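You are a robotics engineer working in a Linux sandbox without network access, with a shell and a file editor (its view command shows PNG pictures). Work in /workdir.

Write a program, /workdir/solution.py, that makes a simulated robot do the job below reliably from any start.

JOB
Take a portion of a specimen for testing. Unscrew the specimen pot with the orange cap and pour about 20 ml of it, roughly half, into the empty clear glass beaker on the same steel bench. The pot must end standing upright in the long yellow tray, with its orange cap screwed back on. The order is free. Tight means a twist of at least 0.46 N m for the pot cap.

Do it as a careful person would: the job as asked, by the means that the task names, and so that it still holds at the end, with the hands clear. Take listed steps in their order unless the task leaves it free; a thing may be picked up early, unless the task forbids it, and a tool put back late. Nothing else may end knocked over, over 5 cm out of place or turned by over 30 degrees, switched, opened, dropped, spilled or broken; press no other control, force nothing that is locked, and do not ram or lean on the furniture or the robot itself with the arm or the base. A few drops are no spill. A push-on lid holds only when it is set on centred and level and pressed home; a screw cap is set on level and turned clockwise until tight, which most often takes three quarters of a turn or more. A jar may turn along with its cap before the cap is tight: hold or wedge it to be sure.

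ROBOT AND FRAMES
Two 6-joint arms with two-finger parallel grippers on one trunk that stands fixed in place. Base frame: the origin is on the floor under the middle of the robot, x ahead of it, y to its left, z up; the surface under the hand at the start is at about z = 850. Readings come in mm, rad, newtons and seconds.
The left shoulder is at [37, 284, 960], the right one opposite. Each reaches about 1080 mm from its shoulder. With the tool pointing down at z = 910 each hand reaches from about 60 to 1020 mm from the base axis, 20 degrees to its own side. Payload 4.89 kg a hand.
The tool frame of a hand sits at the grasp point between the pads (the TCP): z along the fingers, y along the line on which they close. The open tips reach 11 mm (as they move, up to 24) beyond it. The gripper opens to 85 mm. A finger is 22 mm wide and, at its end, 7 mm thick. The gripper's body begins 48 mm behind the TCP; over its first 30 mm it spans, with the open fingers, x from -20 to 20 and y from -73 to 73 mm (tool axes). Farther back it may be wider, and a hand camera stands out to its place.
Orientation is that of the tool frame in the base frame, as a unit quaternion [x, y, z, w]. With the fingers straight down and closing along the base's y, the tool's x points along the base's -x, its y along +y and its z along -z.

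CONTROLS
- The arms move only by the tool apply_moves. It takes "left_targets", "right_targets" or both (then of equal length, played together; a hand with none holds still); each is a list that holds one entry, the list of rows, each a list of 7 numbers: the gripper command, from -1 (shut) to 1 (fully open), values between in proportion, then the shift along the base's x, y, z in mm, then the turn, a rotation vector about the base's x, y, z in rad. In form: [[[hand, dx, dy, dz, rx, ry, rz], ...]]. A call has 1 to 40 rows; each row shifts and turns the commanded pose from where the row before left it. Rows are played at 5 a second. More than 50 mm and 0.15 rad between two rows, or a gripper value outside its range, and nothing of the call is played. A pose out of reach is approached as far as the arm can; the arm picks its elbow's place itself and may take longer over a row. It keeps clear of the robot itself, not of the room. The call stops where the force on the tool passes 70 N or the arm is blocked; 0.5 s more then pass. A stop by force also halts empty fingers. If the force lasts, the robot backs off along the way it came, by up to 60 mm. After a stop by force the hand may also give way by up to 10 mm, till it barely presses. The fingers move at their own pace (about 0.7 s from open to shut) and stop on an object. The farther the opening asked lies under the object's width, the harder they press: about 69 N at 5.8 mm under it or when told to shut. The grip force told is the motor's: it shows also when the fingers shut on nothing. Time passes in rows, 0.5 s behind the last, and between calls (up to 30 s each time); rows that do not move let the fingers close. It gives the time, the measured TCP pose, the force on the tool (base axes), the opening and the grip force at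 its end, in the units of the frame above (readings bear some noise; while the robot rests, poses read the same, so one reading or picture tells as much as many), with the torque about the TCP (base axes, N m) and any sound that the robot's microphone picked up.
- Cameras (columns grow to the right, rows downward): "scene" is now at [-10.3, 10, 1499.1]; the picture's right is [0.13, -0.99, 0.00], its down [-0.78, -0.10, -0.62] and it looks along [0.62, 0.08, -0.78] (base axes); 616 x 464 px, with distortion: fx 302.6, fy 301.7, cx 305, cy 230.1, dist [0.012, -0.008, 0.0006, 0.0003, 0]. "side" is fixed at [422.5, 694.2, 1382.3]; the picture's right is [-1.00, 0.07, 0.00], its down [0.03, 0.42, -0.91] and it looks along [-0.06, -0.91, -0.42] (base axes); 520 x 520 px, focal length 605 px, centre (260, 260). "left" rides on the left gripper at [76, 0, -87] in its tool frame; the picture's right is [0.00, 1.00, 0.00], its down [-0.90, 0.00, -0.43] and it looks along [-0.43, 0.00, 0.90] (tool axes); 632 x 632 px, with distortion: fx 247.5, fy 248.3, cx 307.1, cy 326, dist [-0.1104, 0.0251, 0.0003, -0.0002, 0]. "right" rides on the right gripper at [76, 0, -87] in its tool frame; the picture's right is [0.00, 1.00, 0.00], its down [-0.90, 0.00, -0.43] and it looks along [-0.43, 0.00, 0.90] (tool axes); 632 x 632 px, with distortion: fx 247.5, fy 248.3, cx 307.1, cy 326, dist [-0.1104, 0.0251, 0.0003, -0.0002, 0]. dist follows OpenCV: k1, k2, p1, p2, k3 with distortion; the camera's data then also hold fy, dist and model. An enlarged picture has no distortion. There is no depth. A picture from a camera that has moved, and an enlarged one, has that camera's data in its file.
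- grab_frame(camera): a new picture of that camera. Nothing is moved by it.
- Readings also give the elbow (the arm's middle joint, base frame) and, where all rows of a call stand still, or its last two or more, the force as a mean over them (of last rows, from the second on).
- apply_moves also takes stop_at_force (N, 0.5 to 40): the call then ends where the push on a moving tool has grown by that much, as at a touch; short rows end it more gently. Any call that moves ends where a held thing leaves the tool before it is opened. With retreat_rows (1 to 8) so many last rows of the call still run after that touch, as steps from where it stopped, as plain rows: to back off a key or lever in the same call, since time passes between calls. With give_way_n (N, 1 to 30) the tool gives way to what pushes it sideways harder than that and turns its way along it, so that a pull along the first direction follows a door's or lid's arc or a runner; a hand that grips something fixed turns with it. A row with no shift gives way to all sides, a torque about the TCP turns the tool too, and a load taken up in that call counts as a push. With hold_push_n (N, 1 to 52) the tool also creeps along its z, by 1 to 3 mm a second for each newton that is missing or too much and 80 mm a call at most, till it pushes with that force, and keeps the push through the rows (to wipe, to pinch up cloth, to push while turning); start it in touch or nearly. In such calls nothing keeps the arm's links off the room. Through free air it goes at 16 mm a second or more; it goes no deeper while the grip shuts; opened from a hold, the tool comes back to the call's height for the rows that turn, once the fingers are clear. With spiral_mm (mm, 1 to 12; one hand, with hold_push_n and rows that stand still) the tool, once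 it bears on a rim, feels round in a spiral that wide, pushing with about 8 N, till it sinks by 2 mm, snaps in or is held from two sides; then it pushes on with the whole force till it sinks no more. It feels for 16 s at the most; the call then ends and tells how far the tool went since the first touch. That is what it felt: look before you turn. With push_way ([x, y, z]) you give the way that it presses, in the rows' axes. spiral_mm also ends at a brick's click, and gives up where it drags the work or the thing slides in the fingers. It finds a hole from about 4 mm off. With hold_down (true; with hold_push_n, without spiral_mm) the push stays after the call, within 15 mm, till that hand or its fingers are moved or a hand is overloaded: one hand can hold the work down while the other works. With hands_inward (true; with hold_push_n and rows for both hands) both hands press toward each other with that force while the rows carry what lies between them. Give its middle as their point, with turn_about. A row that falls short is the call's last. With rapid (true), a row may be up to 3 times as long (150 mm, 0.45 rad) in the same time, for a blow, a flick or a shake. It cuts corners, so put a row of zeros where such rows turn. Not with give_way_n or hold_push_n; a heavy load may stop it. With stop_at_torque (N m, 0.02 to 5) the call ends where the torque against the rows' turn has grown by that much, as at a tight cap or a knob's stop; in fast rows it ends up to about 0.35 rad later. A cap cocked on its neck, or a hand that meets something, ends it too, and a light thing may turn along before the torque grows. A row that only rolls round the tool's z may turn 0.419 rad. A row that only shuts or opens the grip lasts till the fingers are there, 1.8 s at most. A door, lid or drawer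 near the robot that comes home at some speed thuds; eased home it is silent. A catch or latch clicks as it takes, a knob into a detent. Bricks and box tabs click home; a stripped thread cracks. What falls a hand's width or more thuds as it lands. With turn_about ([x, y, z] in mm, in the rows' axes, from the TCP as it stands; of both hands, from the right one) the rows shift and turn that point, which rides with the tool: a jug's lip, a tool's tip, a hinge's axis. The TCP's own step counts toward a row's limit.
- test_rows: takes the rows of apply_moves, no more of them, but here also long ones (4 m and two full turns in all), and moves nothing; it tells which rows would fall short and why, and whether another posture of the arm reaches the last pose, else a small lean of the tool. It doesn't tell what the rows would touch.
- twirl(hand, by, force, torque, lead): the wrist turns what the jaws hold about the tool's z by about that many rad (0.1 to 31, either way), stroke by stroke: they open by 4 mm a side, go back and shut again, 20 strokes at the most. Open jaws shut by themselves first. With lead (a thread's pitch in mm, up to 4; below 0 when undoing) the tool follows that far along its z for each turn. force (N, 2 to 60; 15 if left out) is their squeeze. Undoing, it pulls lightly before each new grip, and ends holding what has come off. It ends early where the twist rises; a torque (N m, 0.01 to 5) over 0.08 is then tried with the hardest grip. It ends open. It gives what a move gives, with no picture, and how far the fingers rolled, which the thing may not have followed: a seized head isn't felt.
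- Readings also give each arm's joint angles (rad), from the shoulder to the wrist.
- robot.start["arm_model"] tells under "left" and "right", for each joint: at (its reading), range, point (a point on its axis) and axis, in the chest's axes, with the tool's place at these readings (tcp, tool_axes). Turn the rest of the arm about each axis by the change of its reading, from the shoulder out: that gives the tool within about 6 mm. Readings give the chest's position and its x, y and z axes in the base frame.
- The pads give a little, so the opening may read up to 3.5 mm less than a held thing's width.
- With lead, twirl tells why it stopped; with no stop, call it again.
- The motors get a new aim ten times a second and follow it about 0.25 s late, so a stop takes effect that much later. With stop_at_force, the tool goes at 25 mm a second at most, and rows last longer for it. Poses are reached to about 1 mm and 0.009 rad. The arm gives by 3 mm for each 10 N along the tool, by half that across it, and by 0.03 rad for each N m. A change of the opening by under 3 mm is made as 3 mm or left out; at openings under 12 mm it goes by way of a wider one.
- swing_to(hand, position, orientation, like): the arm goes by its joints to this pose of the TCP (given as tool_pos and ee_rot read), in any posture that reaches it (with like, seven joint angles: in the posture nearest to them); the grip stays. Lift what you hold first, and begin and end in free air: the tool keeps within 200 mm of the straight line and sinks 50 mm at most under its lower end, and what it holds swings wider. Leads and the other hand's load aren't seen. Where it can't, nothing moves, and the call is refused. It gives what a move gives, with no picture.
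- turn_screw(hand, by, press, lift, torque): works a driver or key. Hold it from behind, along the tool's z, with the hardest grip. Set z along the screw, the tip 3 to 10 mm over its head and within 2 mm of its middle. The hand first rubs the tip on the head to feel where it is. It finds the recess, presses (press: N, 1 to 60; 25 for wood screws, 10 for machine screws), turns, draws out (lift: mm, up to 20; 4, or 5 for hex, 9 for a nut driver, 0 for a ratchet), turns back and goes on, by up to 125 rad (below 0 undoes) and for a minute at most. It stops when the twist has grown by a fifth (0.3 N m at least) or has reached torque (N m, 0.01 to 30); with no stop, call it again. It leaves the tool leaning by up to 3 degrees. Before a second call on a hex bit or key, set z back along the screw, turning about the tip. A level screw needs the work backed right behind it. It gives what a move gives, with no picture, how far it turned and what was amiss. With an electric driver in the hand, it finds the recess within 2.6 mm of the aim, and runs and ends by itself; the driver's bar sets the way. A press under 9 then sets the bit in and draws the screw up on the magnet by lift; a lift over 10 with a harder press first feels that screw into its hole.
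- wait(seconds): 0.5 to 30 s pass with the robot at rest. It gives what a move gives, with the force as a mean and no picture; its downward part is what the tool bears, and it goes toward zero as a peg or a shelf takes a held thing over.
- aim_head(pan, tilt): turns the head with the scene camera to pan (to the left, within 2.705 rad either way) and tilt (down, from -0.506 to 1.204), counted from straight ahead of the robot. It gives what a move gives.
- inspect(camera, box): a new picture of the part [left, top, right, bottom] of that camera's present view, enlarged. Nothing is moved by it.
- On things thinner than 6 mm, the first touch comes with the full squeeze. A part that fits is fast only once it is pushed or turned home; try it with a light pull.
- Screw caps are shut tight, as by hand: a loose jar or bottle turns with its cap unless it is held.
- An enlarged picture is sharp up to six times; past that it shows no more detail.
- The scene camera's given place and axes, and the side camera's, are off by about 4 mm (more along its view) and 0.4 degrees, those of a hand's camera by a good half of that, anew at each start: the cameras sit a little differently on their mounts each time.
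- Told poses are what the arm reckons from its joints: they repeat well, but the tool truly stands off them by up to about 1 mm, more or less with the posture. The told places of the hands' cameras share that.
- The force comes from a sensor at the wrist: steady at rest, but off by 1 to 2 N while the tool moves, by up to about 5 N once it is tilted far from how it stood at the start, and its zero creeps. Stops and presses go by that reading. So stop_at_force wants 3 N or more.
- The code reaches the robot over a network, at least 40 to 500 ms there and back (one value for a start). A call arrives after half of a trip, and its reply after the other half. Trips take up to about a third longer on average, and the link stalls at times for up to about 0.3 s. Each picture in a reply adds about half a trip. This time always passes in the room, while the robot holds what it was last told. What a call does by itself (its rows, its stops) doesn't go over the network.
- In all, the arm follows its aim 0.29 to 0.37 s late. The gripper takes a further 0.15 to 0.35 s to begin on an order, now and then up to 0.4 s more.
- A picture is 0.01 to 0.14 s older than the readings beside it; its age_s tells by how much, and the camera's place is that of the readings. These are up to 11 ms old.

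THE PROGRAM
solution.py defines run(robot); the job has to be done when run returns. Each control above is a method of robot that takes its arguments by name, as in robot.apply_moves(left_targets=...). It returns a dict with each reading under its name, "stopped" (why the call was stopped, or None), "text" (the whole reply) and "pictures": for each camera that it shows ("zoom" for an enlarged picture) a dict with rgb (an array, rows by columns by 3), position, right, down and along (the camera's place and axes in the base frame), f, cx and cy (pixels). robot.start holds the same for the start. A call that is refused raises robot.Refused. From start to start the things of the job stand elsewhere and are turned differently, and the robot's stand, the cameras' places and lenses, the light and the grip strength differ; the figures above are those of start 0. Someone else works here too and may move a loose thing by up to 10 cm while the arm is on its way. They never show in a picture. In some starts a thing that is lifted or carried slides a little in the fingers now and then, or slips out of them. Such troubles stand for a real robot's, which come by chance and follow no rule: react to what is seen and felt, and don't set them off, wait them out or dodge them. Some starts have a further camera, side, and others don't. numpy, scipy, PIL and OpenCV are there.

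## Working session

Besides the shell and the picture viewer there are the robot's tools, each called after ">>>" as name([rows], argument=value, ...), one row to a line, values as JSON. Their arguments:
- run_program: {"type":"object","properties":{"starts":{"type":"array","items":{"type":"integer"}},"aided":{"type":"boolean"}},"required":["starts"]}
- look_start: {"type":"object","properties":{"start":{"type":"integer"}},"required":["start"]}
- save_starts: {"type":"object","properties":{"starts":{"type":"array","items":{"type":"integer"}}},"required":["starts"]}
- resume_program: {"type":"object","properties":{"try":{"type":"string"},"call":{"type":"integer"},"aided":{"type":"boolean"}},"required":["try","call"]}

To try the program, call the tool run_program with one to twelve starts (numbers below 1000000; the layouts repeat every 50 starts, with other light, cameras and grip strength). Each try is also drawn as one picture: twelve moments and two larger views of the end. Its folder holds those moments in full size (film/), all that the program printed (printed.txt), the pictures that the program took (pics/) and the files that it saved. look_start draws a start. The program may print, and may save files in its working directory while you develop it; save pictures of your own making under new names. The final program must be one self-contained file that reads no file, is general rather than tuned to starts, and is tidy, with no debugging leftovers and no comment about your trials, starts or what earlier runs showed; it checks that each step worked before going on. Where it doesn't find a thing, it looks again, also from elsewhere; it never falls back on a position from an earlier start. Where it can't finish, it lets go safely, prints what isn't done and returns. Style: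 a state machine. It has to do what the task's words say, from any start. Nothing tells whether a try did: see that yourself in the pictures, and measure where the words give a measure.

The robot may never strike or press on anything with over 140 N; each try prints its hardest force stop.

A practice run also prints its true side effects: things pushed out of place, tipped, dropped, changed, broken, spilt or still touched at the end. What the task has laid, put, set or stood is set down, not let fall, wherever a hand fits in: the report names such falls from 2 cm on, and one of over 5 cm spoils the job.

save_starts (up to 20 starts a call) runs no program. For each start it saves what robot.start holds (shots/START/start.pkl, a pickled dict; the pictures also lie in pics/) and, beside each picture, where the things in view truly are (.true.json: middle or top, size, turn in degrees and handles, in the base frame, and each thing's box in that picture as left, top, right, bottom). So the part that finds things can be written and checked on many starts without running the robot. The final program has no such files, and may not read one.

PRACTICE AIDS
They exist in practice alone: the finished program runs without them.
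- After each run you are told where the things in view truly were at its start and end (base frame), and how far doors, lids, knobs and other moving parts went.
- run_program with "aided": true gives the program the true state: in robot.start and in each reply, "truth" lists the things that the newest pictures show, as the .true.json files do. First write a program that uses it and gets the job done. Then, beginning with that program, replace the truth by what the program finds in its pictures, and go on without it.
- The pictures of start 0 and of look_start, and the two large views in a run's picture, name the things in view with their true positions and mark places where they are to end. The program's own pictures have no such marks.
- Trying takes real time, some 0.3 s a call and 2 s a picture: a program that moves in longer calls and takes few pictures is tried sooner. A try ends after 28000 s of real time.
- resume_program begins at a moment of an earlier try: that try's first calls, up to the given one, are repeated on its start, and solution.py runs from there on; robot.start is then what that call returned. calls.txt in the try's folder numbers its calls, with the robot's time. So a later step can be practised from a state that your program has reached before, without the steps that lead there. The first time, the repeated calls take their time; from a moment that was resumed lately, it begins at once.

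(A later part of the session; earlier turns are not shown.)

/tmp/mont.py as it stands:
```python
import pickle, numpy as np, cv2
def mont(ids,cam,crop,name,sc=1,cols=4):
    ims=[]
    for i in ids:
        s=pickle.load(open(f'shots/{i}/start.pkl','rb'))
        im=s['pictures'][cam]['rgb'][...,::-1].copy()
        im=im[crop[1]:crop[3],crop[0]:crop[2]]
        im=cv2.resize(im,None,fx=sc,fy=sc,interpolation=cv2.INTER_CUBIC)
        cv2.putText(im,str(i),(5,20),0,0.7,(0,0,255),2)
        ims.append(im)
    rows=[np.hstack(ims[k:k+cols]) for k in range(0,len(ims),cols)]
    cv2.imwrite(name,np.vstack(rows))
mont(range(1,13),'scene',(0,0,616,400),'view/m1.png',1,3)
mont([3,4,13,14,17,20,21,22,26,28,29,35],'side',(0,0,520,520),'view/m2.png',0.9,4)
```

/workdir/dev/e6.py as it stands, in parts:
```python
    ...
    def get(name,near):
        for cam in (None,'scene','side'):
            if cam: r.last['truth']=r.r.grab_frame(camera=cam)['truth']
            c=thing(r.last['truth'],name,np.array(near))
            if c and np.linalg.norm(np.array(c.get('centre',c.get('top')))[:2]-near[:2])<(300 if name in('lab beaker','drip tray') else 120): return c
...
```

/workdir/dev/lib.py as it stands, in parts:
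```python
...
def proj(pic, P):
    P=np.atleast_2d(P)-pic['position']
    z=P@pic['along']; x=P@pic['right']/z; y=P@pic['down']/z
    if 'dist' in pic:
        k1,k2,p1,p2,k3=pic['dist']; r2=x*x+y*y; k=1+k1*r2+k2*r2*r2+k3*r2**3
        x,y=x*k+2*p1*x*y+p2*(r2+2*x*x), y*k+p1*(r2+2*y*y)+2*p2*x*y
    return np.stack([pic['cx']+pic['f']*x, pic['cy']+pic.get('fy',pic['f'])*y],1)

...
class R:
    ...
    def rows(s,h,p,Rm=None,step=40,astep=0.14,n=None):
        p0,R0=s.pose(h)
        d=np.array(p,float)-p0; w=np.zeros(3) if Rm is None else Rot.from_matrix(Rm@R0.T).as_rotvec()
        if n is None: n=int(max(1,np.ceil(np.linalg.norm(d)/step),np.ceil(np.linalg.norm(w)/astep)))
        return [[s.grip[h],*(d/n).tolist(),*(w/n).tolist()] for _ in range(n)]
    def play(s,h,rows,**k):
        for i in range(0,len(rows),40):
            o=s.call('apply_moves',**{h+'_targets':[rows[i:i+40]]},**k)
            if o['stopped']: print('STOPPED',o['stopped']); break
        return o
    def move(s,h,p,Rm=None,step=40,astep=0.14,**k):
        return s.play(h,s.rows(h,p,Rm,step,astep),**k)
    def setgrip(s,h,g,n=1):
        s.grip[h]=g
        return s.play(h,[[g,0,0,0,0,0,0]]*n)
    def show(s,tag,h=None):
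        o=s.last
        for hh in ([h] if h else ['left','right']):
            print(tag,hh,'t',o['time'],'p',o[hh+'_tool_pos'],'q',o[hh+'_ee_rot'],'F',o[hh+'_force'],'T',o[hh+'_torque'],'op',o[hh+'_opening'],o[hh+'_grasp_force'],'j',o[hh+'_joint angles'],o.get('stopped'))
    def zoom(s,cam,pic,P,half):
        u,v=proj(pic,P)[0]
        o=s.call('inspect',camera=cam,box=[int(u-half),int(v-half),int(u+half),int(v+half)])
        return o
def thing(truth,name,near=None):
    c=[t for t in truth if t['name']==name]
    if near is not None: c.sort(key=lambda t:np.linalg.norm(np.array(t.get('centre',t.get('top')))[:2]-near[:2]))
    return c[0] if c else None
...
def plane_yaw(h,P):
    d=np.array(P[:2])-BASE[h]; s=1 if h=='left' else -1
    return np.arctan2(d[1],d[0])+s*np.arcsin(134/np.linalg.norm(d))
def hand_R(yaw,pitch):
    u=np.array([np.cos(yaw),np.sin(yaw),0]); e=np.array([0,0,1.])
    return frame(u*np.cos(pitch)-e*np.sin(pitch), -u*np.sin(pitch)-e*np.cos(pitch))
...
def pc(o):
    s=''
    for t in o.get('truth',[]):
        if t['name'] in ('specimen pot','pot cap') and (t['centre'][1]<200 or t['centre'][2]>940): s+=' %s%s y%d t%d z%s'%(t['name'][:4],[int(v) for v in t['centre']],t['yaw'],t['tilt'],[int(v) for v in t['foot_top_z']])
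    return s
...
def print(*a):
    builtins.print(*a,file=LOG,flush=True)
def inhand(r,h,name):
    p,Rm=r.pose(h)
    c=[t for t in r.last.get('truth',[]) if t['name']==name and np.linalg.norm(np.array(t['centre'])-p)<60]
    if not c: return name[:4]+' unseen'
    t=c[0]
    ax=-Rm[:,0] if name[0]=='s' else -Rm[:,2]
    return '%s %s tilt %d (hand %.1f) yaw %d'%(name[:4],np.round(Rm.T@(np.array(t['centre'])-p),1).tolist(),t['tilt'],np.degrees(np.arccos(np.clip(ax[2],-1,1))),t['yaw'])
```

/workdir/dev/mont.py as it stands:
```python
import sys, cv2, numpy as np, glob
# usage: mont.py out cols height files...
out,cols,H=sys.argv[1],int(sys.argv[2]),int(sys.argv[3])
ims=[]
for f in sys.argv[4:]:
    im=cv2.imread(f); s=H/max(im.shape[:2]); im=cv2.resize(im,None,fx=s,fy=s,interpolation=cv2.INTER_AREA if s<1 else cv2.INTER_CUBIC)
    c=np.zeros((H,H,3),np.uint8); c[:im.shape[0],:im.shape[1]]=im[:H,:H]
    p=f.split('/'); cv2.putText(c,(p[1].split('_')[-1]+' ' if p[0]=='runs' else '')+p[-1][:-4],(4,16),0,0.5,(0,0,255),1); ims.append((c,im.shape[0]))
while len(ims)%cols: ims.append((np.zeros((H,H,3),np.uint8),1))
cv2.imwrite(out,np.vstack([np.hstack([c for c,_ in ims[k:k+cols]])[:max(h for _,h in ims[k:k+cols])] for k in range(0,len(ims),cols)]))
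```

```bash
cd /workdir; grep -E "tobeaker|pour|back|recap|^[0-9] |touch|grip" runs/009_start5/log.txt | cut -c1-150 | sed 's/\[\[.*//' | awk 'NR<4 || NR%3==0' ; d=runs/009_start1/pics; python3 dev/mont.py view/a.png 5 380 $(ls $d/*zoom.png)
```

```text
   13.1 grip spec unseen | pot  [-0.3, 0.7, 10.1] tilt 0 (hand 0.3) yaw 90 op 85.1 41.6 
grip left t 13.1 p [494.7, 50.3, 925.1] q [0.0, 1.0, 0.001, -0.002] F [0.0, 0.1, 2.4] T [-0.02, 0.03, 0.02] op 41.6 59.4 j [0.468, 0.283, 0.0, 1.826, 
   66.8 tobeaker spec [-3.6, 0.3, 0.1] tilt 0 (hand 0.2) yaw 58 | pot  [-0.4, -0.5, 10.2] tilt 90 (hand 90.0) yaw -148 op 32.6 40.6 
   75.6 pour spec [-3.9, -0.1, 0.9] tilt 49 (hand 49.5) yaw 40 | pot  [-0.3, 0.0, 9.7] tilt 90 (hand 90.0) yaw -148 op 32.6 40.6 
   85.2 pour spec [-4.0, -0.3, 0.5] tilt 68 (hand 68.2) yaw 41 | pot  [-0.3, 0.0, 9.7] tilt 90 (hand 90.0) yaw -148 op 32.6 40.6 
   92.3 back spec [-4.0, 0.1, -0.3] tilt 0 (hand 0.4) yaw 58 | pot  [-0.3, -0.2, 9.6] tilt 90 (hand 89.9) yaw -148 op 32.6 40.6 
   101.1 recap spec [-3.7, 0.2, -0.0] tilt 0 (hand 0.2) yaw 58 | pot  [-0.4, 0.7, 8.8] tilt 1 (hand 0.2) yaw -159 op 32.6 40.6 
   106.4 recap spec [-3.8, 0.5, 0.6] tilt 0 (hand 0.2) yaw 58 | pot  [0.3, -0.6, 8.3] tilt 0 (hand 0.3) yaw 29 op 32.6 40.6 
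touch right t 108.6 p [388.9, 0.5, 1169.4] q [-0.344, 0.618, 0.341, 0.619] F [3.5, -3.4, 2.1] T [-0.31, 0.2, 0.66] op 32.6 60.5 j [0.347, 0.066, 0.0, 
   111.7 recap spec [-4.1, 0.2, 0.3] tilt 0 (hand 0.3) yaw 58 | pot  [-0.9, -0.1, 8.9] tilt 1 (hand 0.5) yaw -38 op 32.6 40.6 
2 1.164 1221.9 [-0.4, -0.3, 2.7] 0.04  spec[389, 1, 1173] y58 t0 z[1138, 1207] pot [391, 0, 1213] y-71 t1 z[1206, 1220]
   116.4 recap spec [-3.7, -0.3, 0.8] tilt 0 (hand 0.4) yaw 58 | pot  [-0.7, 0.8, 8.5] tilt 1 (hand 0.3) yaw -138 op 32.6 40.6 
5 -0.574 1221.4 [-1.1, 0.3, 4.2] 0.06  spec[390, 1, 1172] y58 t0 z[1138, 1206] pot [391, -1, 1213] y-171 t0 z[1206, 1219]
   121.0 recap spec [-4.2, -0.6, 0.6] tilt 0 (hand 0.1) yaw 58 | pot  [0.7, -0.2, 9.1] tilt 0 (hand 0.3) yaw 122 op 32.6 40.6 
8 -2.318 1218.6 [-2.2, 1.4, 0.0] 0.04  spec[390, 1, 1173] y58 t0 z[1139, 1207] pot [390, 0, 1210] y89 t1 z[1203, 1216]
```

View /workdir/view/a.png

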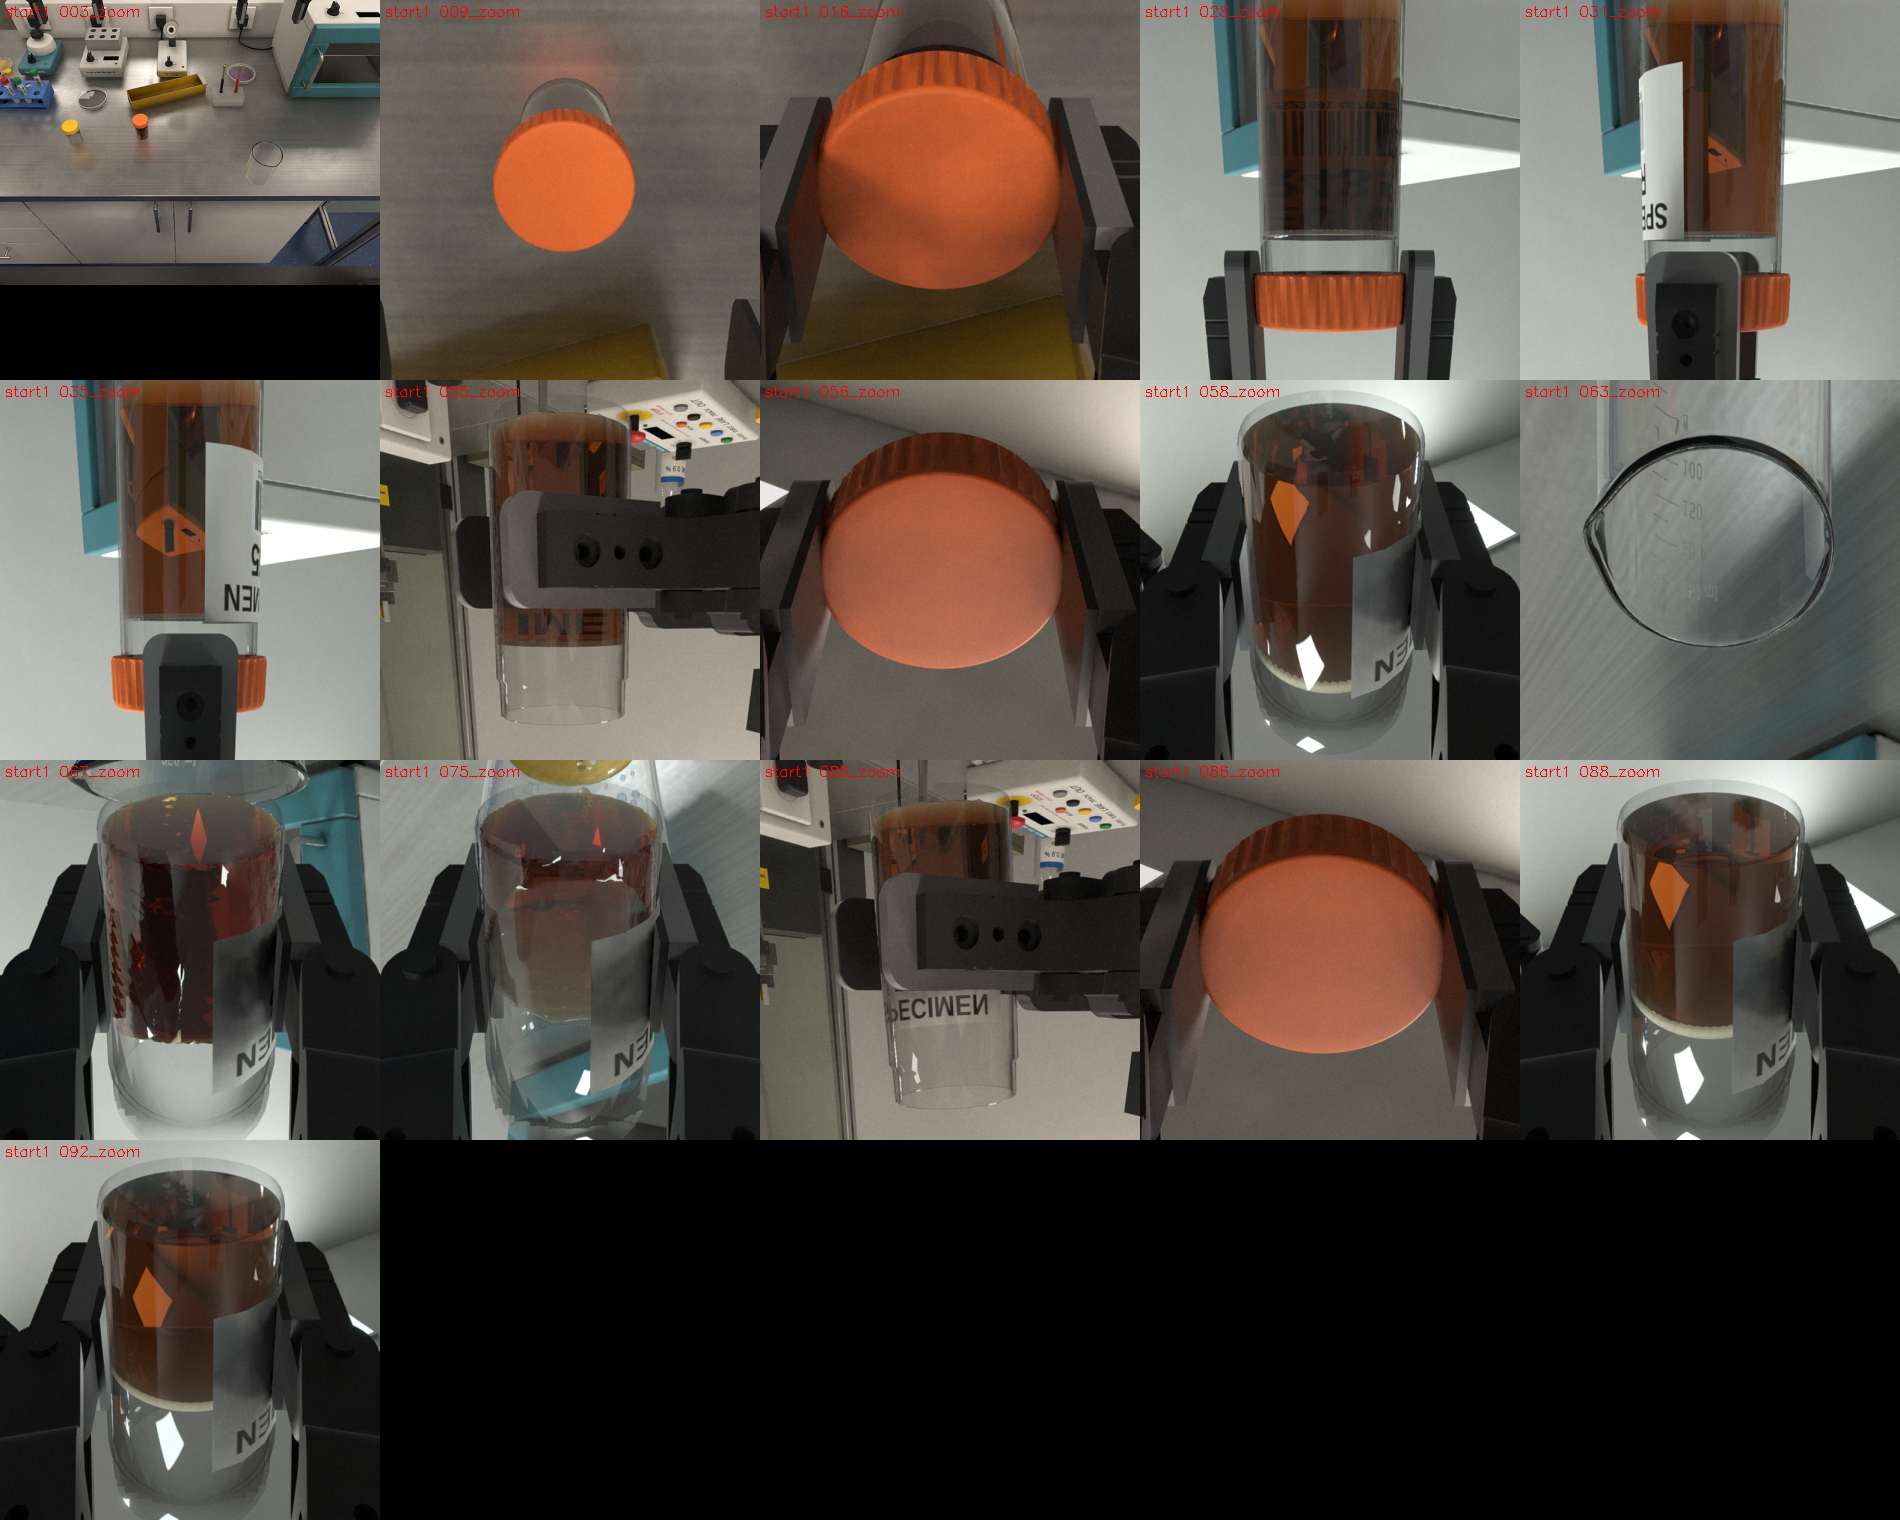

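```bash
cd /workdir; grep -n "108.6\|106.4" runs/009_start5/calls.txt; cat > dev/e7.py <<'E'
def run(robot):
    r=R(robot); r.grip={'left':-1,'right':-1}; C='left'; H='right'
    r.last['truth']=r.r.grab_frame(camera='side')['truth']; r.show('0'); print(pc(r.last))
    o=r.play(C,[[-1,0,0,0,0,0,0]]*3,hold_push_n=8,spiral_mm=4); r.show('spiral'); print(pc(o)); print(o['text'].split('\n')[-3:],[k for k in o if k not in robot.start])
    for k in range(20):
        o=r.play(C,[[-1,0,0,0,0,0,-0.145]]*2,stop_at_torque=0.55,hold_push_n=4)
        print(k,o['time'],o[C+'_joint angles'][-1],o[C+'_tool_pos'],o[C+'_force'],o[C+'_torque'][2],o[H+'_torque'][2],pc(o),{k:o[k] for k in o if k not in robot.start})
        if o['stopped']: break
E
cat dev/lib.py dev/e7.py > solution.py
```

```text
80:80 106.4 s apply_moves
81:81 108.6 s apply_moves
```

>>> resume_program(try="009_start5", call=81, aided=true)

```text
start 5: the program ran to its end; ended at 133 s after 19 calls; force stops 0; side effects: reject is still touched; reject/cap is still touched; picture: runs/010_start5/film.png
truly, at the start (base frame, mm): specimen pot middle [495.0, 50.0, 884.0], turned 90.0 degrees; lab beaker middle [365.0, 18.0, 897.0], turned -35.0 degrees; drip tray top [636.0, 11.0, 854.0], turned 90.0 degrees; pot cap middle [475.0, 230.0, 915.0], turned 90.0 degrees; wire loop middle [631.0, -178.0, 960.0], turned 90.0 degrees; wire loop middle [632.0, -222.0, 960.0], turned 90.0 degrees; specimen pot middle [475.0, 230.0, 884.0], turned 90.0 degrees; pot cap middle [495.0, 50.0, 915.0], turned 90.0 degrees; incubator switch middle [700.0, -450.0, 1111.0], turned to 0.0 degrees (shut 0.0, open 90.0); tube cap middle [617.0, 402.0, 948.0], turned -99.0 degrees; tube cap middle [653.0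, 366.0, 948.0], turned -66.0 degrees; loop stand middle [625.0, -200.0, 872.0], turned -90.0 degrees; tube cap middle [617.0, 438.0, 948.0], turned -110.0 degrees; petri dish lid middle [635.0, 215.0, 861.0], turned -65.0 degrees; tube cap middle [653.0, 438.0, 948.0], turned -77.0 degrees; sample tube middle [617.0, 402.0, 903.0], turned -99.0 degrees
truly, at the end (base frame, mm): specimen pot middle [389.0, 0.0, 1171.0], turned 53.0 degrees; lab beaker middle [365.0, 18.0, 897.0], turned -35.0 degrees; drip tray top [636.0, 11.0, 854.0], turned 90.0 degrees; pot cap middle [389.0, 0.0, 1201.0], turned 113.0 degrees; pot cap middle [475.0, 230.0, 915.0], turned 90.0 degrees; wire loop middle [631.0, -178.0, 960.0], turned 90.0 degrees; specimen pot middle [475.0, 230.0, 884.0], turned 90.0 degrees; yellow drip tray middle [636.0, 10.0, 871.0], turned 90.0 degrees; wire loop middle [632.0, -222.0, 960.0], turned 90.0 degrees; loop stand middle [625.0, -200.0, 872.0], turned -90.0 degrees; petri dish lid middle [635.0, 215.0, 861.0], turned -65.0 degrees
truly, parts that move: incubator switch turns from 0 (shut) to 90 (open) degrees: 0 at the start, 0 to 0 on the way, 0 at the end; incubator door turns from 0 (shut) to 110 (open) degrees: 0 at the start, 0 to 0 on the way, 0 at the end; steriliser switch turns from 0 (shut) to 90 (open) degrees: 0 at the start, 0 to 0 on the way, 0 at the end; block heater switch turns from 0 (shut) to 90 (open) degrees: 0 at the start, 0 to 0 on the way, 0 at the end
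```

```bash
cd /workdir; cut -c1-330 runs/010_start5/log.txt
```

```text
0 left t 108.6 p [390.3, -0.1, 1222.2] q [0.904, -0.428, -0.002, -0.002] F [0.2, 0.3, 1.1] T [-0.08, 0.04, 0.02] op 40.6 58.5 j [0.653, 0.084, 0.0, 1.279, 1.358, 1.573, 2.909] stopped in row 8 (left hand): the force on the tool changed by as much as was asked; the commanded pose now lies on the row's line, as far along as the to
0 right t 108.6 p [388.9, 0.5, 1169.3] q [-0.344, 0.618, 0.341, 0.619] F [3.5, -3.4, 2.1] T [-0.31, 0.2, 0.66] op 32.6 60.8 j [0.347, 0.066, 0.0, 2.436, 4.074, 0.906, -0.005] stopped in row 8 (left hand): the force on the tool changed by as much as was asked; the commanded pose now lies on the row's line, as far along as the too
 spec[389, 1, 1173] y58 t0 z[1139, 1207] pot [391, 0, 1213] y29 t0 z[1207, 1220]
STOPPED stopped in row 3 (left hand): it sank and bears again, or is held from two sides; the commanded pose is now the measured one
spiral left t 114.1 p [388.8, -0.0, 1214.1] q [0.904, -0.428, 0.002, 0.0] F [-0.7, 0.6, 2.1] T [-0.17, -0.1, 0.02] op 40.6 59.0 j [0.653, 0.072, 0.0, 1.316, 1.389, 1.573, 2.909] stopped in row 3 (left hand): it sank and bears again, or is held from two sides; the commanded pose is now the measured one
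spiral right t 114.1 p [388.9, 0.2, 1167.7] q [-0.344, 0.618, 0.342, 0.619] F [3.7, -3.0, 2.2] T [-0.3, 0.27, 0.65] op 32.6 61.1 j [0.347, 0.072, 0.0, 2.438, 4.079, 0.906, -0.005] stopped in row 3 (left hand): it sank and bears again, or is held from two sides; the commanded pose is now the measured one
 spec[389, 1, 1172] y58 t0 z[1137, 1206] pot [389, 1, 1205] y29 t0 z[1199, 1212]
['chest axes: [[1.0, 0.0, 0.0], [0.0, 1.0, 0.0], [0.0, 0.0, 1.0]]', 'head pan, tilt: [-0.002, 0.902]', 'stopped in row 3 (left hand): it sank and bears again, or is held from two sides; the commanded pose is now the measured one'] ['left_mean force', 'right_mean force', 'the left tool went since the first touch', 'stopped in row
0 115.3 2.621 [388.8, 0.2, 1213.1] [-0.2, 0.7, 2.5] 0.05 0.62  spec[389, 1, 1171] y58 t0 z[1137, 1205] pot [389, 1, 1204] y12 t0 z[1198, 1211] {}
1 116.4 2.33 [388.7, 0.2, 1212.8] [-0.5, 0.5, 3.2] 0.07 0.61  spec[389, 1, 1171] y58 t0 z[1137, 1205] pot [389, 1, 1204] y-5 t0 z[1197, 1211] {}
2 117.5 2.039 [388.6, 0.2, 1212.6] [-0.3, 0.7, 3.3] 0.05 0.64  spec[389, 1, 1171] y58 t0 z[1137, 1205] pot [389, 1, 1204] y-21 t0 z[1197, 1210] {}
3 118.6 1.751 [388.7, -0.2, 1212.5] [-0.5, 0.7, 2.9] 0.06 0.64  spec[389, 1, 1171] y58 t0 z[1137, 1205] pot [389, 1, 1204] y-38 t0 z[1197, 1210] {}
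4 119.8 1.459 [388.6, -0.1, 1212.3] [-0.3, 0.5, 2.7] 0.06 0.62  spec[389, 1, 1171] y58 t0 z[1137, 1205] pot [389, 1, 1203] y-54 t0 z[1197, 1210] {}
5 120.9 1.171 [388.5, 0.0, 1212.1] [-0.2, 0.5, 3.1] 0.06 0.63  spec[389, 1, 1171] y58 t0 z[1137, 1205] pot [389, 1, 1203] y-71 t0 z[1197, 1210] {}
6 122.0 0.874 [388.6, 0.3, 1212.0] [-0.4, 0.5, 3.3] 0.06 0.6  spec[389, 1, 1171] y58 t0 z[1137, 1205] pot [389, 1, 1203] y-88 t0 z[1196, 1210] {}
7 123.2 0.588 [388.6, 0.4, 1211.9] [-0.4, 0.7, 2.9] 0.06 0.64  spec[389, 1, 1171] y58 t0 z[1137, 1205] pot [389, 1, 1203] y-104 t0 z[1196, 1210] {}
8 124.3 0.3 [388.6, 0.5, 1211.6] [-0.4, 0.7, 3.2] 0.07 0.64  spec[389, 1, 1171] y58 t0 z[1137, 1205] pot [389, 1, 1203] y-121 t0 z[1196, 1209] {}
9 125.4 0.005 [388.6, 0.6, 1211.4] [-0.3, 0.9, 3.2] 0.07 0.65  spec[389, 1, 1171] y58 t0 z[1137, 1205] pot [389, 1, 1202] y-138 t0 z[1196, 1209] {}
10 126.5 -0.276 [388.7, 0.2, 1211.3] [-0.5, 2.3, 3.2] 0.05 0.64  spec[389, 0, 1171] y58 t0 z[1137, 1205] pot [389, 0, 1202] y-154 t0 z[1196, 1209] {}
11 127.7 -0.567 [388.7, 0.6, 1211.1] [-0.3, 1.0, 2.9] 0.05 0.59  spec[389, 1, 1171] y58 t0 z[1137, 1205] pot [389, 1, 1202] y-171 t0 z[1195, 1209] {}
12 128.8 -0.859 [388.9, 0.6, 1210.9] [-0.4, 1.3, 3.4] 0.04 0.64  spec[389, 0, 1171] y58 t0 z[1137, 1205] pot [389, 1, 1202] y173 t0 z[1195, 1209] {}
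13 129.9 -1.148 [389.1, 0.5, 1210.5] [-0.6, 1.0, 3.1] 0.06 0.7  spec[389, 1, 1171] y58 t0 z[1137, 1205] pot [389, 1, 1202] y156 t0 z[1195, 1208] {}
14 131.1 -1.431 [389.3, 0.4, 1210.4] [-0.2, 0.9, 2.6] 0.25 0.41  spec[390, 0, 1171] y57 t0 z[1137, 1205] pot [389, 1, 1202] y140 t0 z[1195, 1208] {}
15 132.2 -1.712 [389.6, 0.1, 1210.2] [-0.9, 0.2, 2.7] 0.78 -0.06  spec[390, 0, 1171] y56 t0 z[1137, 1205] pot [390, 0, 1201] y124 t0 z[1195, 1208] {}
STOPPED stopped in row 2 (left hand): the torque grew by the amount asked; the commanded pose is now the measured one
16 133.4 -1.915 [388.8, -0.0, 1210.4] [0.3, 1.2, 1.2] 0.01 0.78  spec[389, 0, 1171] y53 t0 z[1137, 1205] pot [389, 0, 1201] y112 t0 z[1195, 1208] {'stopped in row 2 (left hand)': 'the torque grew by the amount asked; the commanded pose is now the measured one'}
```

```bash
cd /workdir; cat > dev/vt.py <<'E'
import numpy as np, cv2, json, glob, os
def load(f):
    f=f[:-4] if f.endswith('.png') else f
    p=json.load(open(f+'.json')); p={k:(np.array(v,float) if isinstance(v,list) else v) for k,v in p.items()}
    p['rgb']=cv2.imread(f+'.png')[...,::-1].copy(); return p
def proj(pic, P):
    P=np.asarray(P,float)-pic['position']
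    z=P@pic['along']; x=P@pic['right']/z; y=P@pic['down']/z
    if 'dist' in pic:
        k1,k2,p1,p2,k3=pic['dist']; r2=x*x+y*y; k=1+k1*r2+k2*r2*r2+k3*r2**3
        x,y=x*k+2*p1*x*y+p2*(r2+2*x*x), y*k+p1*(r2+2*y*y)+2*p2*x*y
    return np.stack([pic['cx']+pic['f']*x, pic['cy']+pic.get('fy',pic['f'])*y],-1)
def rect(pic,O,ex,ey,xs,ys):
    P=np.array(O,float)+xs[None,:,None]*ex+ys[:,None,None]*ey
    uv=proj(pic,P).astype(np.float32)
    return cv2.remap(pic['rgb'],uv[...,0],uv[...,1],cv2.INTER_LINEAR)
def sideview(pic,O,s=10,w=26,lo=-6,hi=76,grid=True):
    d=np.array(O,float)-pic['position']; d[2]=0; d/=np.linalg.norm(d); ex=np.array([d[1],-d[0],0])
    im=rect(pic,O,ex,np.array([0,0,1.]),np.arange(-w,w,1/s),np.arange(hi,lo,-1/s))[...,::-1].copy()
    if grid:
        for z in range(0,hi,5):
            y=int((hi-z)*s); cv2.line(im,(0,y),(25,y),(0,255,0),1); cv2.putText(im,str(z),(26,y+4),0,0.4,(0,255,0),1)
        for x in range(-20,21,5):
            u=int((x+w)*s); cv2.line(im,(u,im.shape[0]-20),(u,im.shape[0]),(0,255,0),1)
    return im
E
python3 - <<'E'
import sys; sys.path.insert(0,'dev')
from vt import *
ims=[]
for f,O in (('runs/009_start1/pics/031_zoom',[390,0,1140]),('runs/009_start1/pics/055_zoom',[391,-1,1140]),('runs/009_start5/pics/031_zoom',[390,0,1140])):
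    if not os.path.exists(f+'.png'): print(sorted(glob.glob(os.path.dirname(f)+'/*zoom.png'))); continue
    p=load(f); print(p['position'],p['f']); ims.append(sideview(p,O,s=11))
cv2.imwrite('view/a.png',np.hstack(ims))
E
```

```text
[ 302.2  142.2 1190.5] 926.8
[ 300.6 -140.5 1180.8] 939.3
[ 302.  -142.6 1190.7] 925.8
```

View /workdir/view/a.png

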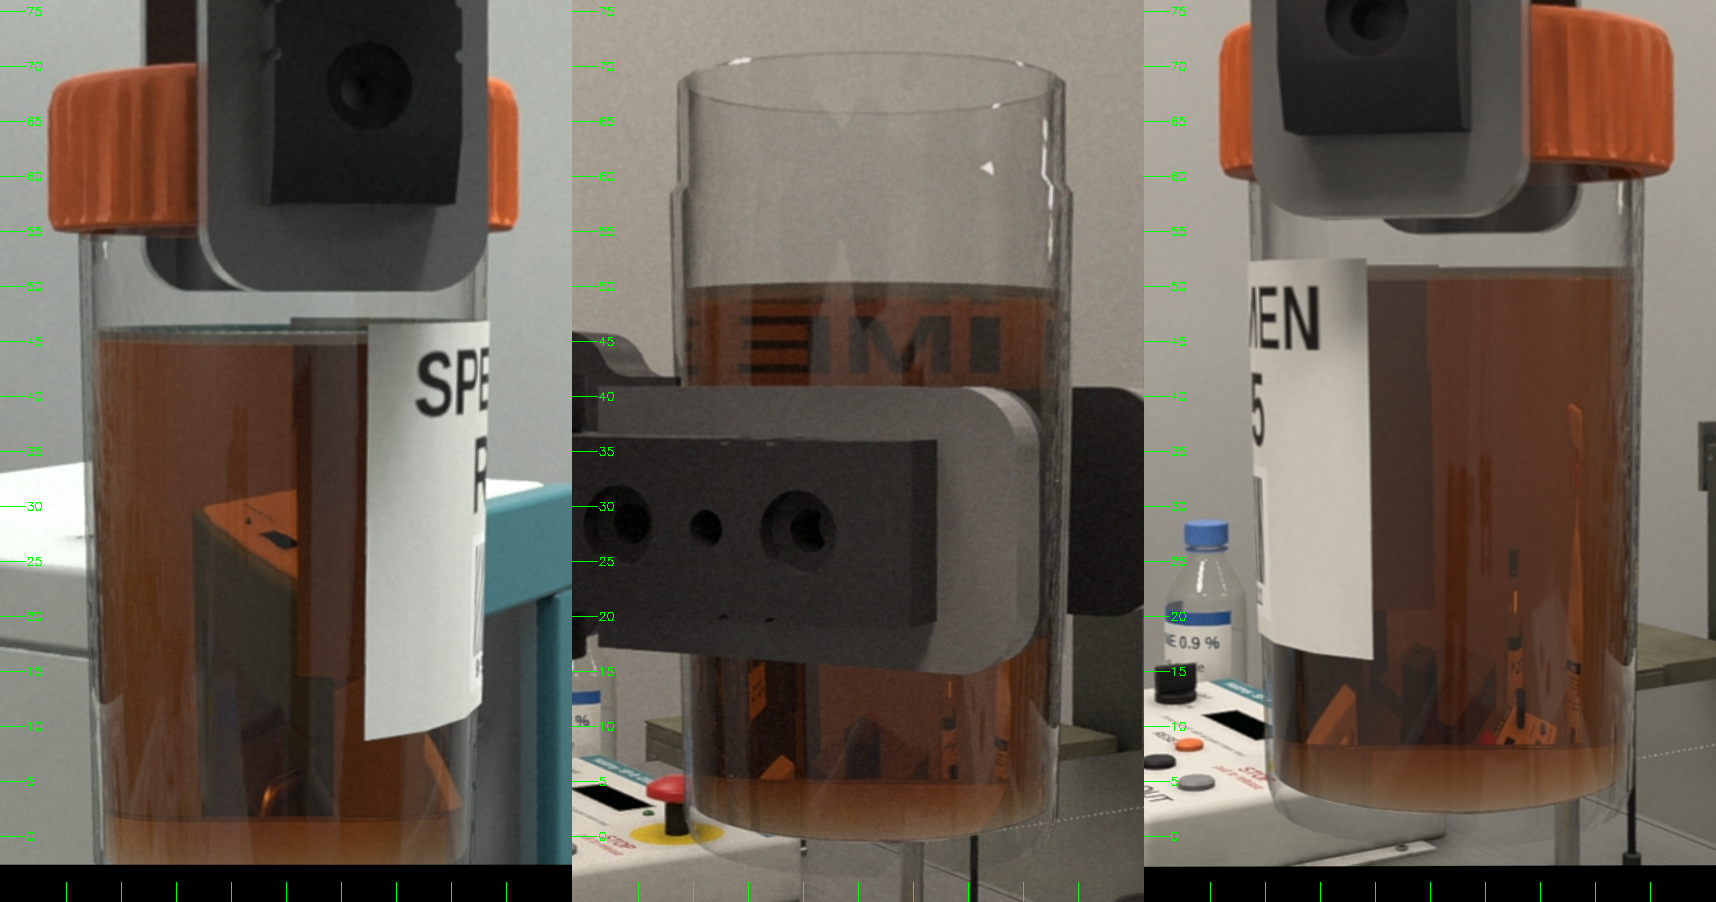

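```bash
cd /workdir
cat > dev/e8.py <<'E'
import json
def run(robot):
    r=R(robot); meta=[]; st={'tag':'start','truth':robot.start['truth'],'seen':{},'hand':{}}
    call0=r.call
    def call(name,**k):
        o=call0(name,**k)
        st['truth']=o['truth']; r.last['truth']=o['truth']
        if o['pictures']:
            meta.append({'tag':st['tag'],'kind':list(o['pictures'])[0],'cam':k.get('camera'),'truth':o['truth'],'read':{a:b for a,b in r.last.items() if a.startswith(('left_','right_','time'))}})
            json.dump(meta,open('meta.json','w'))
        if 'left_tool_pos' in o:
            for t in o['truth']:
                if t['name'] in('lab beaker','drip tray'):
                    c=np.array(t.get('centre',t.get('top')))
                    if np.linalg.norm(st['seen'].get(t['name'],c+9)-c)>2: print(o['time'],st['tag'],'AT',t['name'],c,t['yaw']); st['seen'][t['name']]=c
            for h in ('left','right'):
                if not 25<o[h+'_opening']<45: continue
                nm='pot cap' if o[h+'_opening']>37 else 'specimen pot'
                p,Rm=r.pose(h); c=[t for t in o['truth'] if t['name']==nm and np.linalg.norm(np.array(t['centre'])-p)<60]
                if c:
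                    v=Rm.T@(np.array(c[0]['centre'])-p)
                    if np.linalg.norm(st['hand'].get(h,v+9)-v)>1.8: print(o['time'],st['tag'],'IN',h,inhand(r,h,nm),o[h+'_opening'],o[h+'_grasp_force']); st['hand'][h]=v
            ex=[l for l in o['text'].split('\n') if 'sound' in l or 'hear' in l]
            if ex or o['stopped']: print(o['time'],st['tag'],ex,(o['stopped'] or '')[:110])
            if o['stopped'] and ('left the' in o['stopped'] or 'slip' in o['stopped'] or 'lost' in o['stopped']): raise Lost()
        return o
    class Lost(Exception): pass
    r.call=call
    def tag(t): st['tag']=t
    def get(name,near,d=130):
        for cam in (None,'scene','side'):
            if cam: st['truth']=r.r.grab_frame(camera=cam)['truth']
            c=thing(st['truth'],name,np.array(near))
            if c and np.linalg.norm(np.array(c.get('centre',c.get('top')))[:2]-near[:2])<d: return c
    def shot(cam,P=None,half=70):
        p=r.call('grab_frame',camera=cam)['pictures'][cam]
        if P is not None: r.zoom(cam,p,P,half)
        return p
    def exact(h,p,Rm=None):
        r.move(h,p,Rm); r.play(h,r.rows(h,p,Rm)+[[r.grip[h],0,0,0,0,0,0]]*2)
    def roll(h,to):
        d=to-(1 if h=='left' else -1)*r.last[h+'_joint angles'][-1]; n=int(abs(d)/0.35)+1
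        r.play(h,[[r.grip[h],0,0,0,0,0,d/n]]*n)
    def held(h,lo):
        if r.last[h+'_opening']<lo: raise Lost()
    def job():
        r.call('aim_head',pan=0.0,tilt=0.9); tag('survey'); sp=shot('scene',[450,-30,880],150)
        P=np.array(min([t for t in st['truth'] if t['name']=='specimen pot'],key=lambda t:t['centre'][1])['centre'])
        B=np.array(get('lab beaker',np.array([400,-120,0]),400)['centre'])
        H,C=('left','right') if B[1]<-20 else ('right','left'); sg=1 if H=='right' else -1
        print('holder',H,P,B)
        S=np.array([390,0,1170.]); ya=sg*np.radians(58); u=np.array([np.cos(ya),np.sin(ya),0])
        tag('park'); r.move(H,[420,-sg*260,1230]); r.move(C,[P[0],P[1],1220]); r.grip[C]=0.55
        for z in (1030,965):
            tag('above'); r.move(C,[P[0],P[1],z]); shot(C,[P[0],P[1],918],80)
            P2=np.array(get('specimen pot',P)['centre']); print('pot',P2) if np.linalg.norm(P2-P)>2 else None; P=P2
        r.move(C,[P[0],P[1],965]); r.move(C,[P[0],P[1],925],step=15,stop_at_force=15)
        tag('grip'); r.setgrip(C,-1); cp=shot(C,r.pose(C)[0]-[0,0,10],70)
        tag('lift'); r.move(C,[P[0],P[1],1160],step=25); held(C,30)
        tag('carry'); r.move(C,S+[0,0,45.5],step=25); held(C,30)
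        def gauge(level,psis):
            tag('gauge'); r.move(H,S-80*u+[0,0,76-30+level],hand_R(ya,0)); hp=None
            for psi in psis:
                r.move(C,S+[0,0,45.5],hand_R(psi,np.pi/2)); held(C,30)
                if hp is None: hp=shot(H)
                r.zoom(H,hp,S+[0,0,8],80)
        r.move(H,S-140*u+[0,0,96],hand_R(ya,0))
        gauge(50,[ya,ya-sg*np.pi/2,ya-sg*np.pi*0.99])
        tag('incap'); shot(C,r.pose(C)[0]-[0,0,10],70)
        tag('hold'); r.move(H,S-80*u); r.move(H,S,hand_R(ya,0),step=20); r.setgrip(H,-1)
        r.setgrip(C,0.25); tag('opencap'); roll(C,0.24); shot(C,r.pose(C)[0]-[0,0,10],70); roll(C,-2.9); shot(C,r.pose(C)[0]-[0,0,10],70); r.setgrip(C,-1)
        tag('unscrew')
        r.play(C,[[-1,0,0,0,0,0,0.08]]*5); print('break',r.last[C+'_torque'],r.last[C+'_grasp_force'])
        r.play(C,[[-1,0,0,0.3*3/6.28,0,0,0.3]]*18)
        pl,Rl=r.pose(C); ph,Rh0=r.pose(H)
        o=r.move(C,pl+[0,0,20],step=4,stop_at_force=8)
        if o['stopped']: print('cap not free'); return
        r.move(C,pl+[0,0,60]); tag('capref'); shot(C,r.pose(C)[0]-[0,0,10],70); tag('potref'); shot(H,r.pose(H)[0],85)
        v0=Rh0.T@(np.array(get('specimen pot',S)['centre'])-ph)
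        tag('capaway'); r.move(C,pl+[0,sg*120,80]); held(C,30)
        tag('tobeaker')
        B=np.array(get('lab beaker',B)['centre']); B[2]=945
        a=plane_yaw(H,B); w=np.array([np.cos(a),np.sin(a),0]); lip=np.array([-38.2,0,17])
        def pose(th,extra=0):
            Rm=hand_R(a,np.radians(th))
            return B-10*w+[0,0,68*np.cos(np.radians(th))+10+extra]-Rm@lip,Rm
        r.move(H,*pose(25,110),step=20,astep=0.06); held(H,25); tag('beaker'); shot(H,B,90)
        B=np.array(get('lab beaker',B)['centre']); B[2]=945
        r.move(H,*pose(33,40),step=15,astep=0.04); tag('beaker2'); hp=shot(H,B,90); tag('pot33'); r.zoom(H,hp,r.pose(H)[0],85)
        B=np.array(get('lab beaker',B)['centre']); B[2]=945
        top=64+int(abs(B[0]+B[1]))%8
        for th in (40,55,top):
            tag('pour'); r.move(H,*pose(th),step=5,astep=0.015); held(H,25)
        r.call('wait',seconds=4); tag('pottop'); shot(H,r.pose(H)[0],85); print('TOP',inhand(r,H,'specimen pot'))
        tag('back'); r.move(H,*pose(38),step=10,astep=0.06); r.move(H,*pose(25,110),step=20,astep=0.06)
        r.move(H,ph,Rh0,step=20,astep=0.06); exact(H,ph,Rh0); held(H,25); tag('potback'); shot(H,r.pose(H)[0],85)
        tag('recap'); t=get('specimen pot',S); v=r.pose(H)[1].T@(np.array(t['centre'])-r.pose(H)[0])
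        if np.linalg.norm(v-v0)>1.6:
            Rh=hand_R(ya,-np.radians(t['tilt'])*np.sign(v[2]-v0[2])); exact(H,ph+Rh0@v0-Rh@v,Rh)
        r.move(C,pl+[0,0,60]); exact(C,pl+[0,0,12],Rl); held(C,30); tag('capback'); shot(C,r.pose(C)[0]-[0,0,10],70); tag('seat')
        o=r.move(C,pl+[0,0,-6],Rl,step=2,stop_at_force=4); print('touch',r.pose(C)[0]-pl,pc(r.last))
        o=r.play(C,[[-1,0,0,0,0,0,0]]*3,hold_push_n=8,spiral_mm=4); print('spiral',r.pose(C)[0]-pl,o.get('the %s tool went since the first touch'%C),pc(r.last))
        tag('screw'); o=r.play(C,[[-1,0,0,0,0,0,-0.14]]*38,stop_at_torque=0.25,hold_push_n=4); print('screw',r.pose(C)[0]-pl,o[C+'_joint angles'][-1],o[C+'_torque'],pc(o))
        for k in range(10):
            o=r.play(C,[[-1,0,0,0,0,0,-0.05]]); print('  tq',o[C+'_joint angles'][-1],o[C+'_torque'][2],pc(o))
            if o[C+'_torque'][2]>0.72: break
        tag('release'); r.setgrip(C,0.25); roll(C,0.0); r.setgrip(C,-1); r.setgrip(H,1); r.move(H,r.pose(H)[0]-80*u,step=20); held(C,30)
        psi=plane_yaw(C,S); gauge(27,[psi-1.2,psi,psi+1.2])
        tag('park2'); r.move(H,S-140*u+[0,0,96]); r.move(H,[420,-sg*260,1230],hand_R(0,np.pi/2))
        tag('after'); shot('scene',B-[0,0,70],45)
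        t=get('drip tray',np.array([570,30,0]),300); T=np.array(t['top']); y=np.radians(t['yaw']); psi=(y+np.pi/2-plane_yaw(C,T)+np.pi/2)%np.pi-np.pi/2+plane_yaw(C,T); d=np.array([np.cos(psi),np.sin(psi),0])
        tag('tray'); r.move(C,T+60*d+[0,0,300],hand_R(psi,np.pi/2),step=25); held(C,30); shot(C)
        r.move(C,T+[0,0,160],step=25); held(C,30); tag('tray2'); shot(C,r.pose(C)[0]-[0,0,10],70)
        T=np.array(get('drip tray',T)['top']); tag('place'); r.move(C,T+[0,0,160]); r.move(C,T+[0,0,65],step=5,stop_at_force=4); print('placed',r.pose(C)[0],pc(r.last))
        r.setgrip(C,0.5); r.move(C,T+[0,0,200],step=25); tag('final'); shot(C)
    try: job()
    except Lost:
        print('LOST',st['tag'],r.last['time'],r.last['text'].split('\n')[-2:]); r.show('lost'); r.call('wait',seconds=2); tag('lost')
        for cam in('left','right','scene'): shot(cam); print(pc({'truth':st['truth']}))
E
cat dev/lib.py dev/e8.py > solution.py
```

```text
(no output)
```

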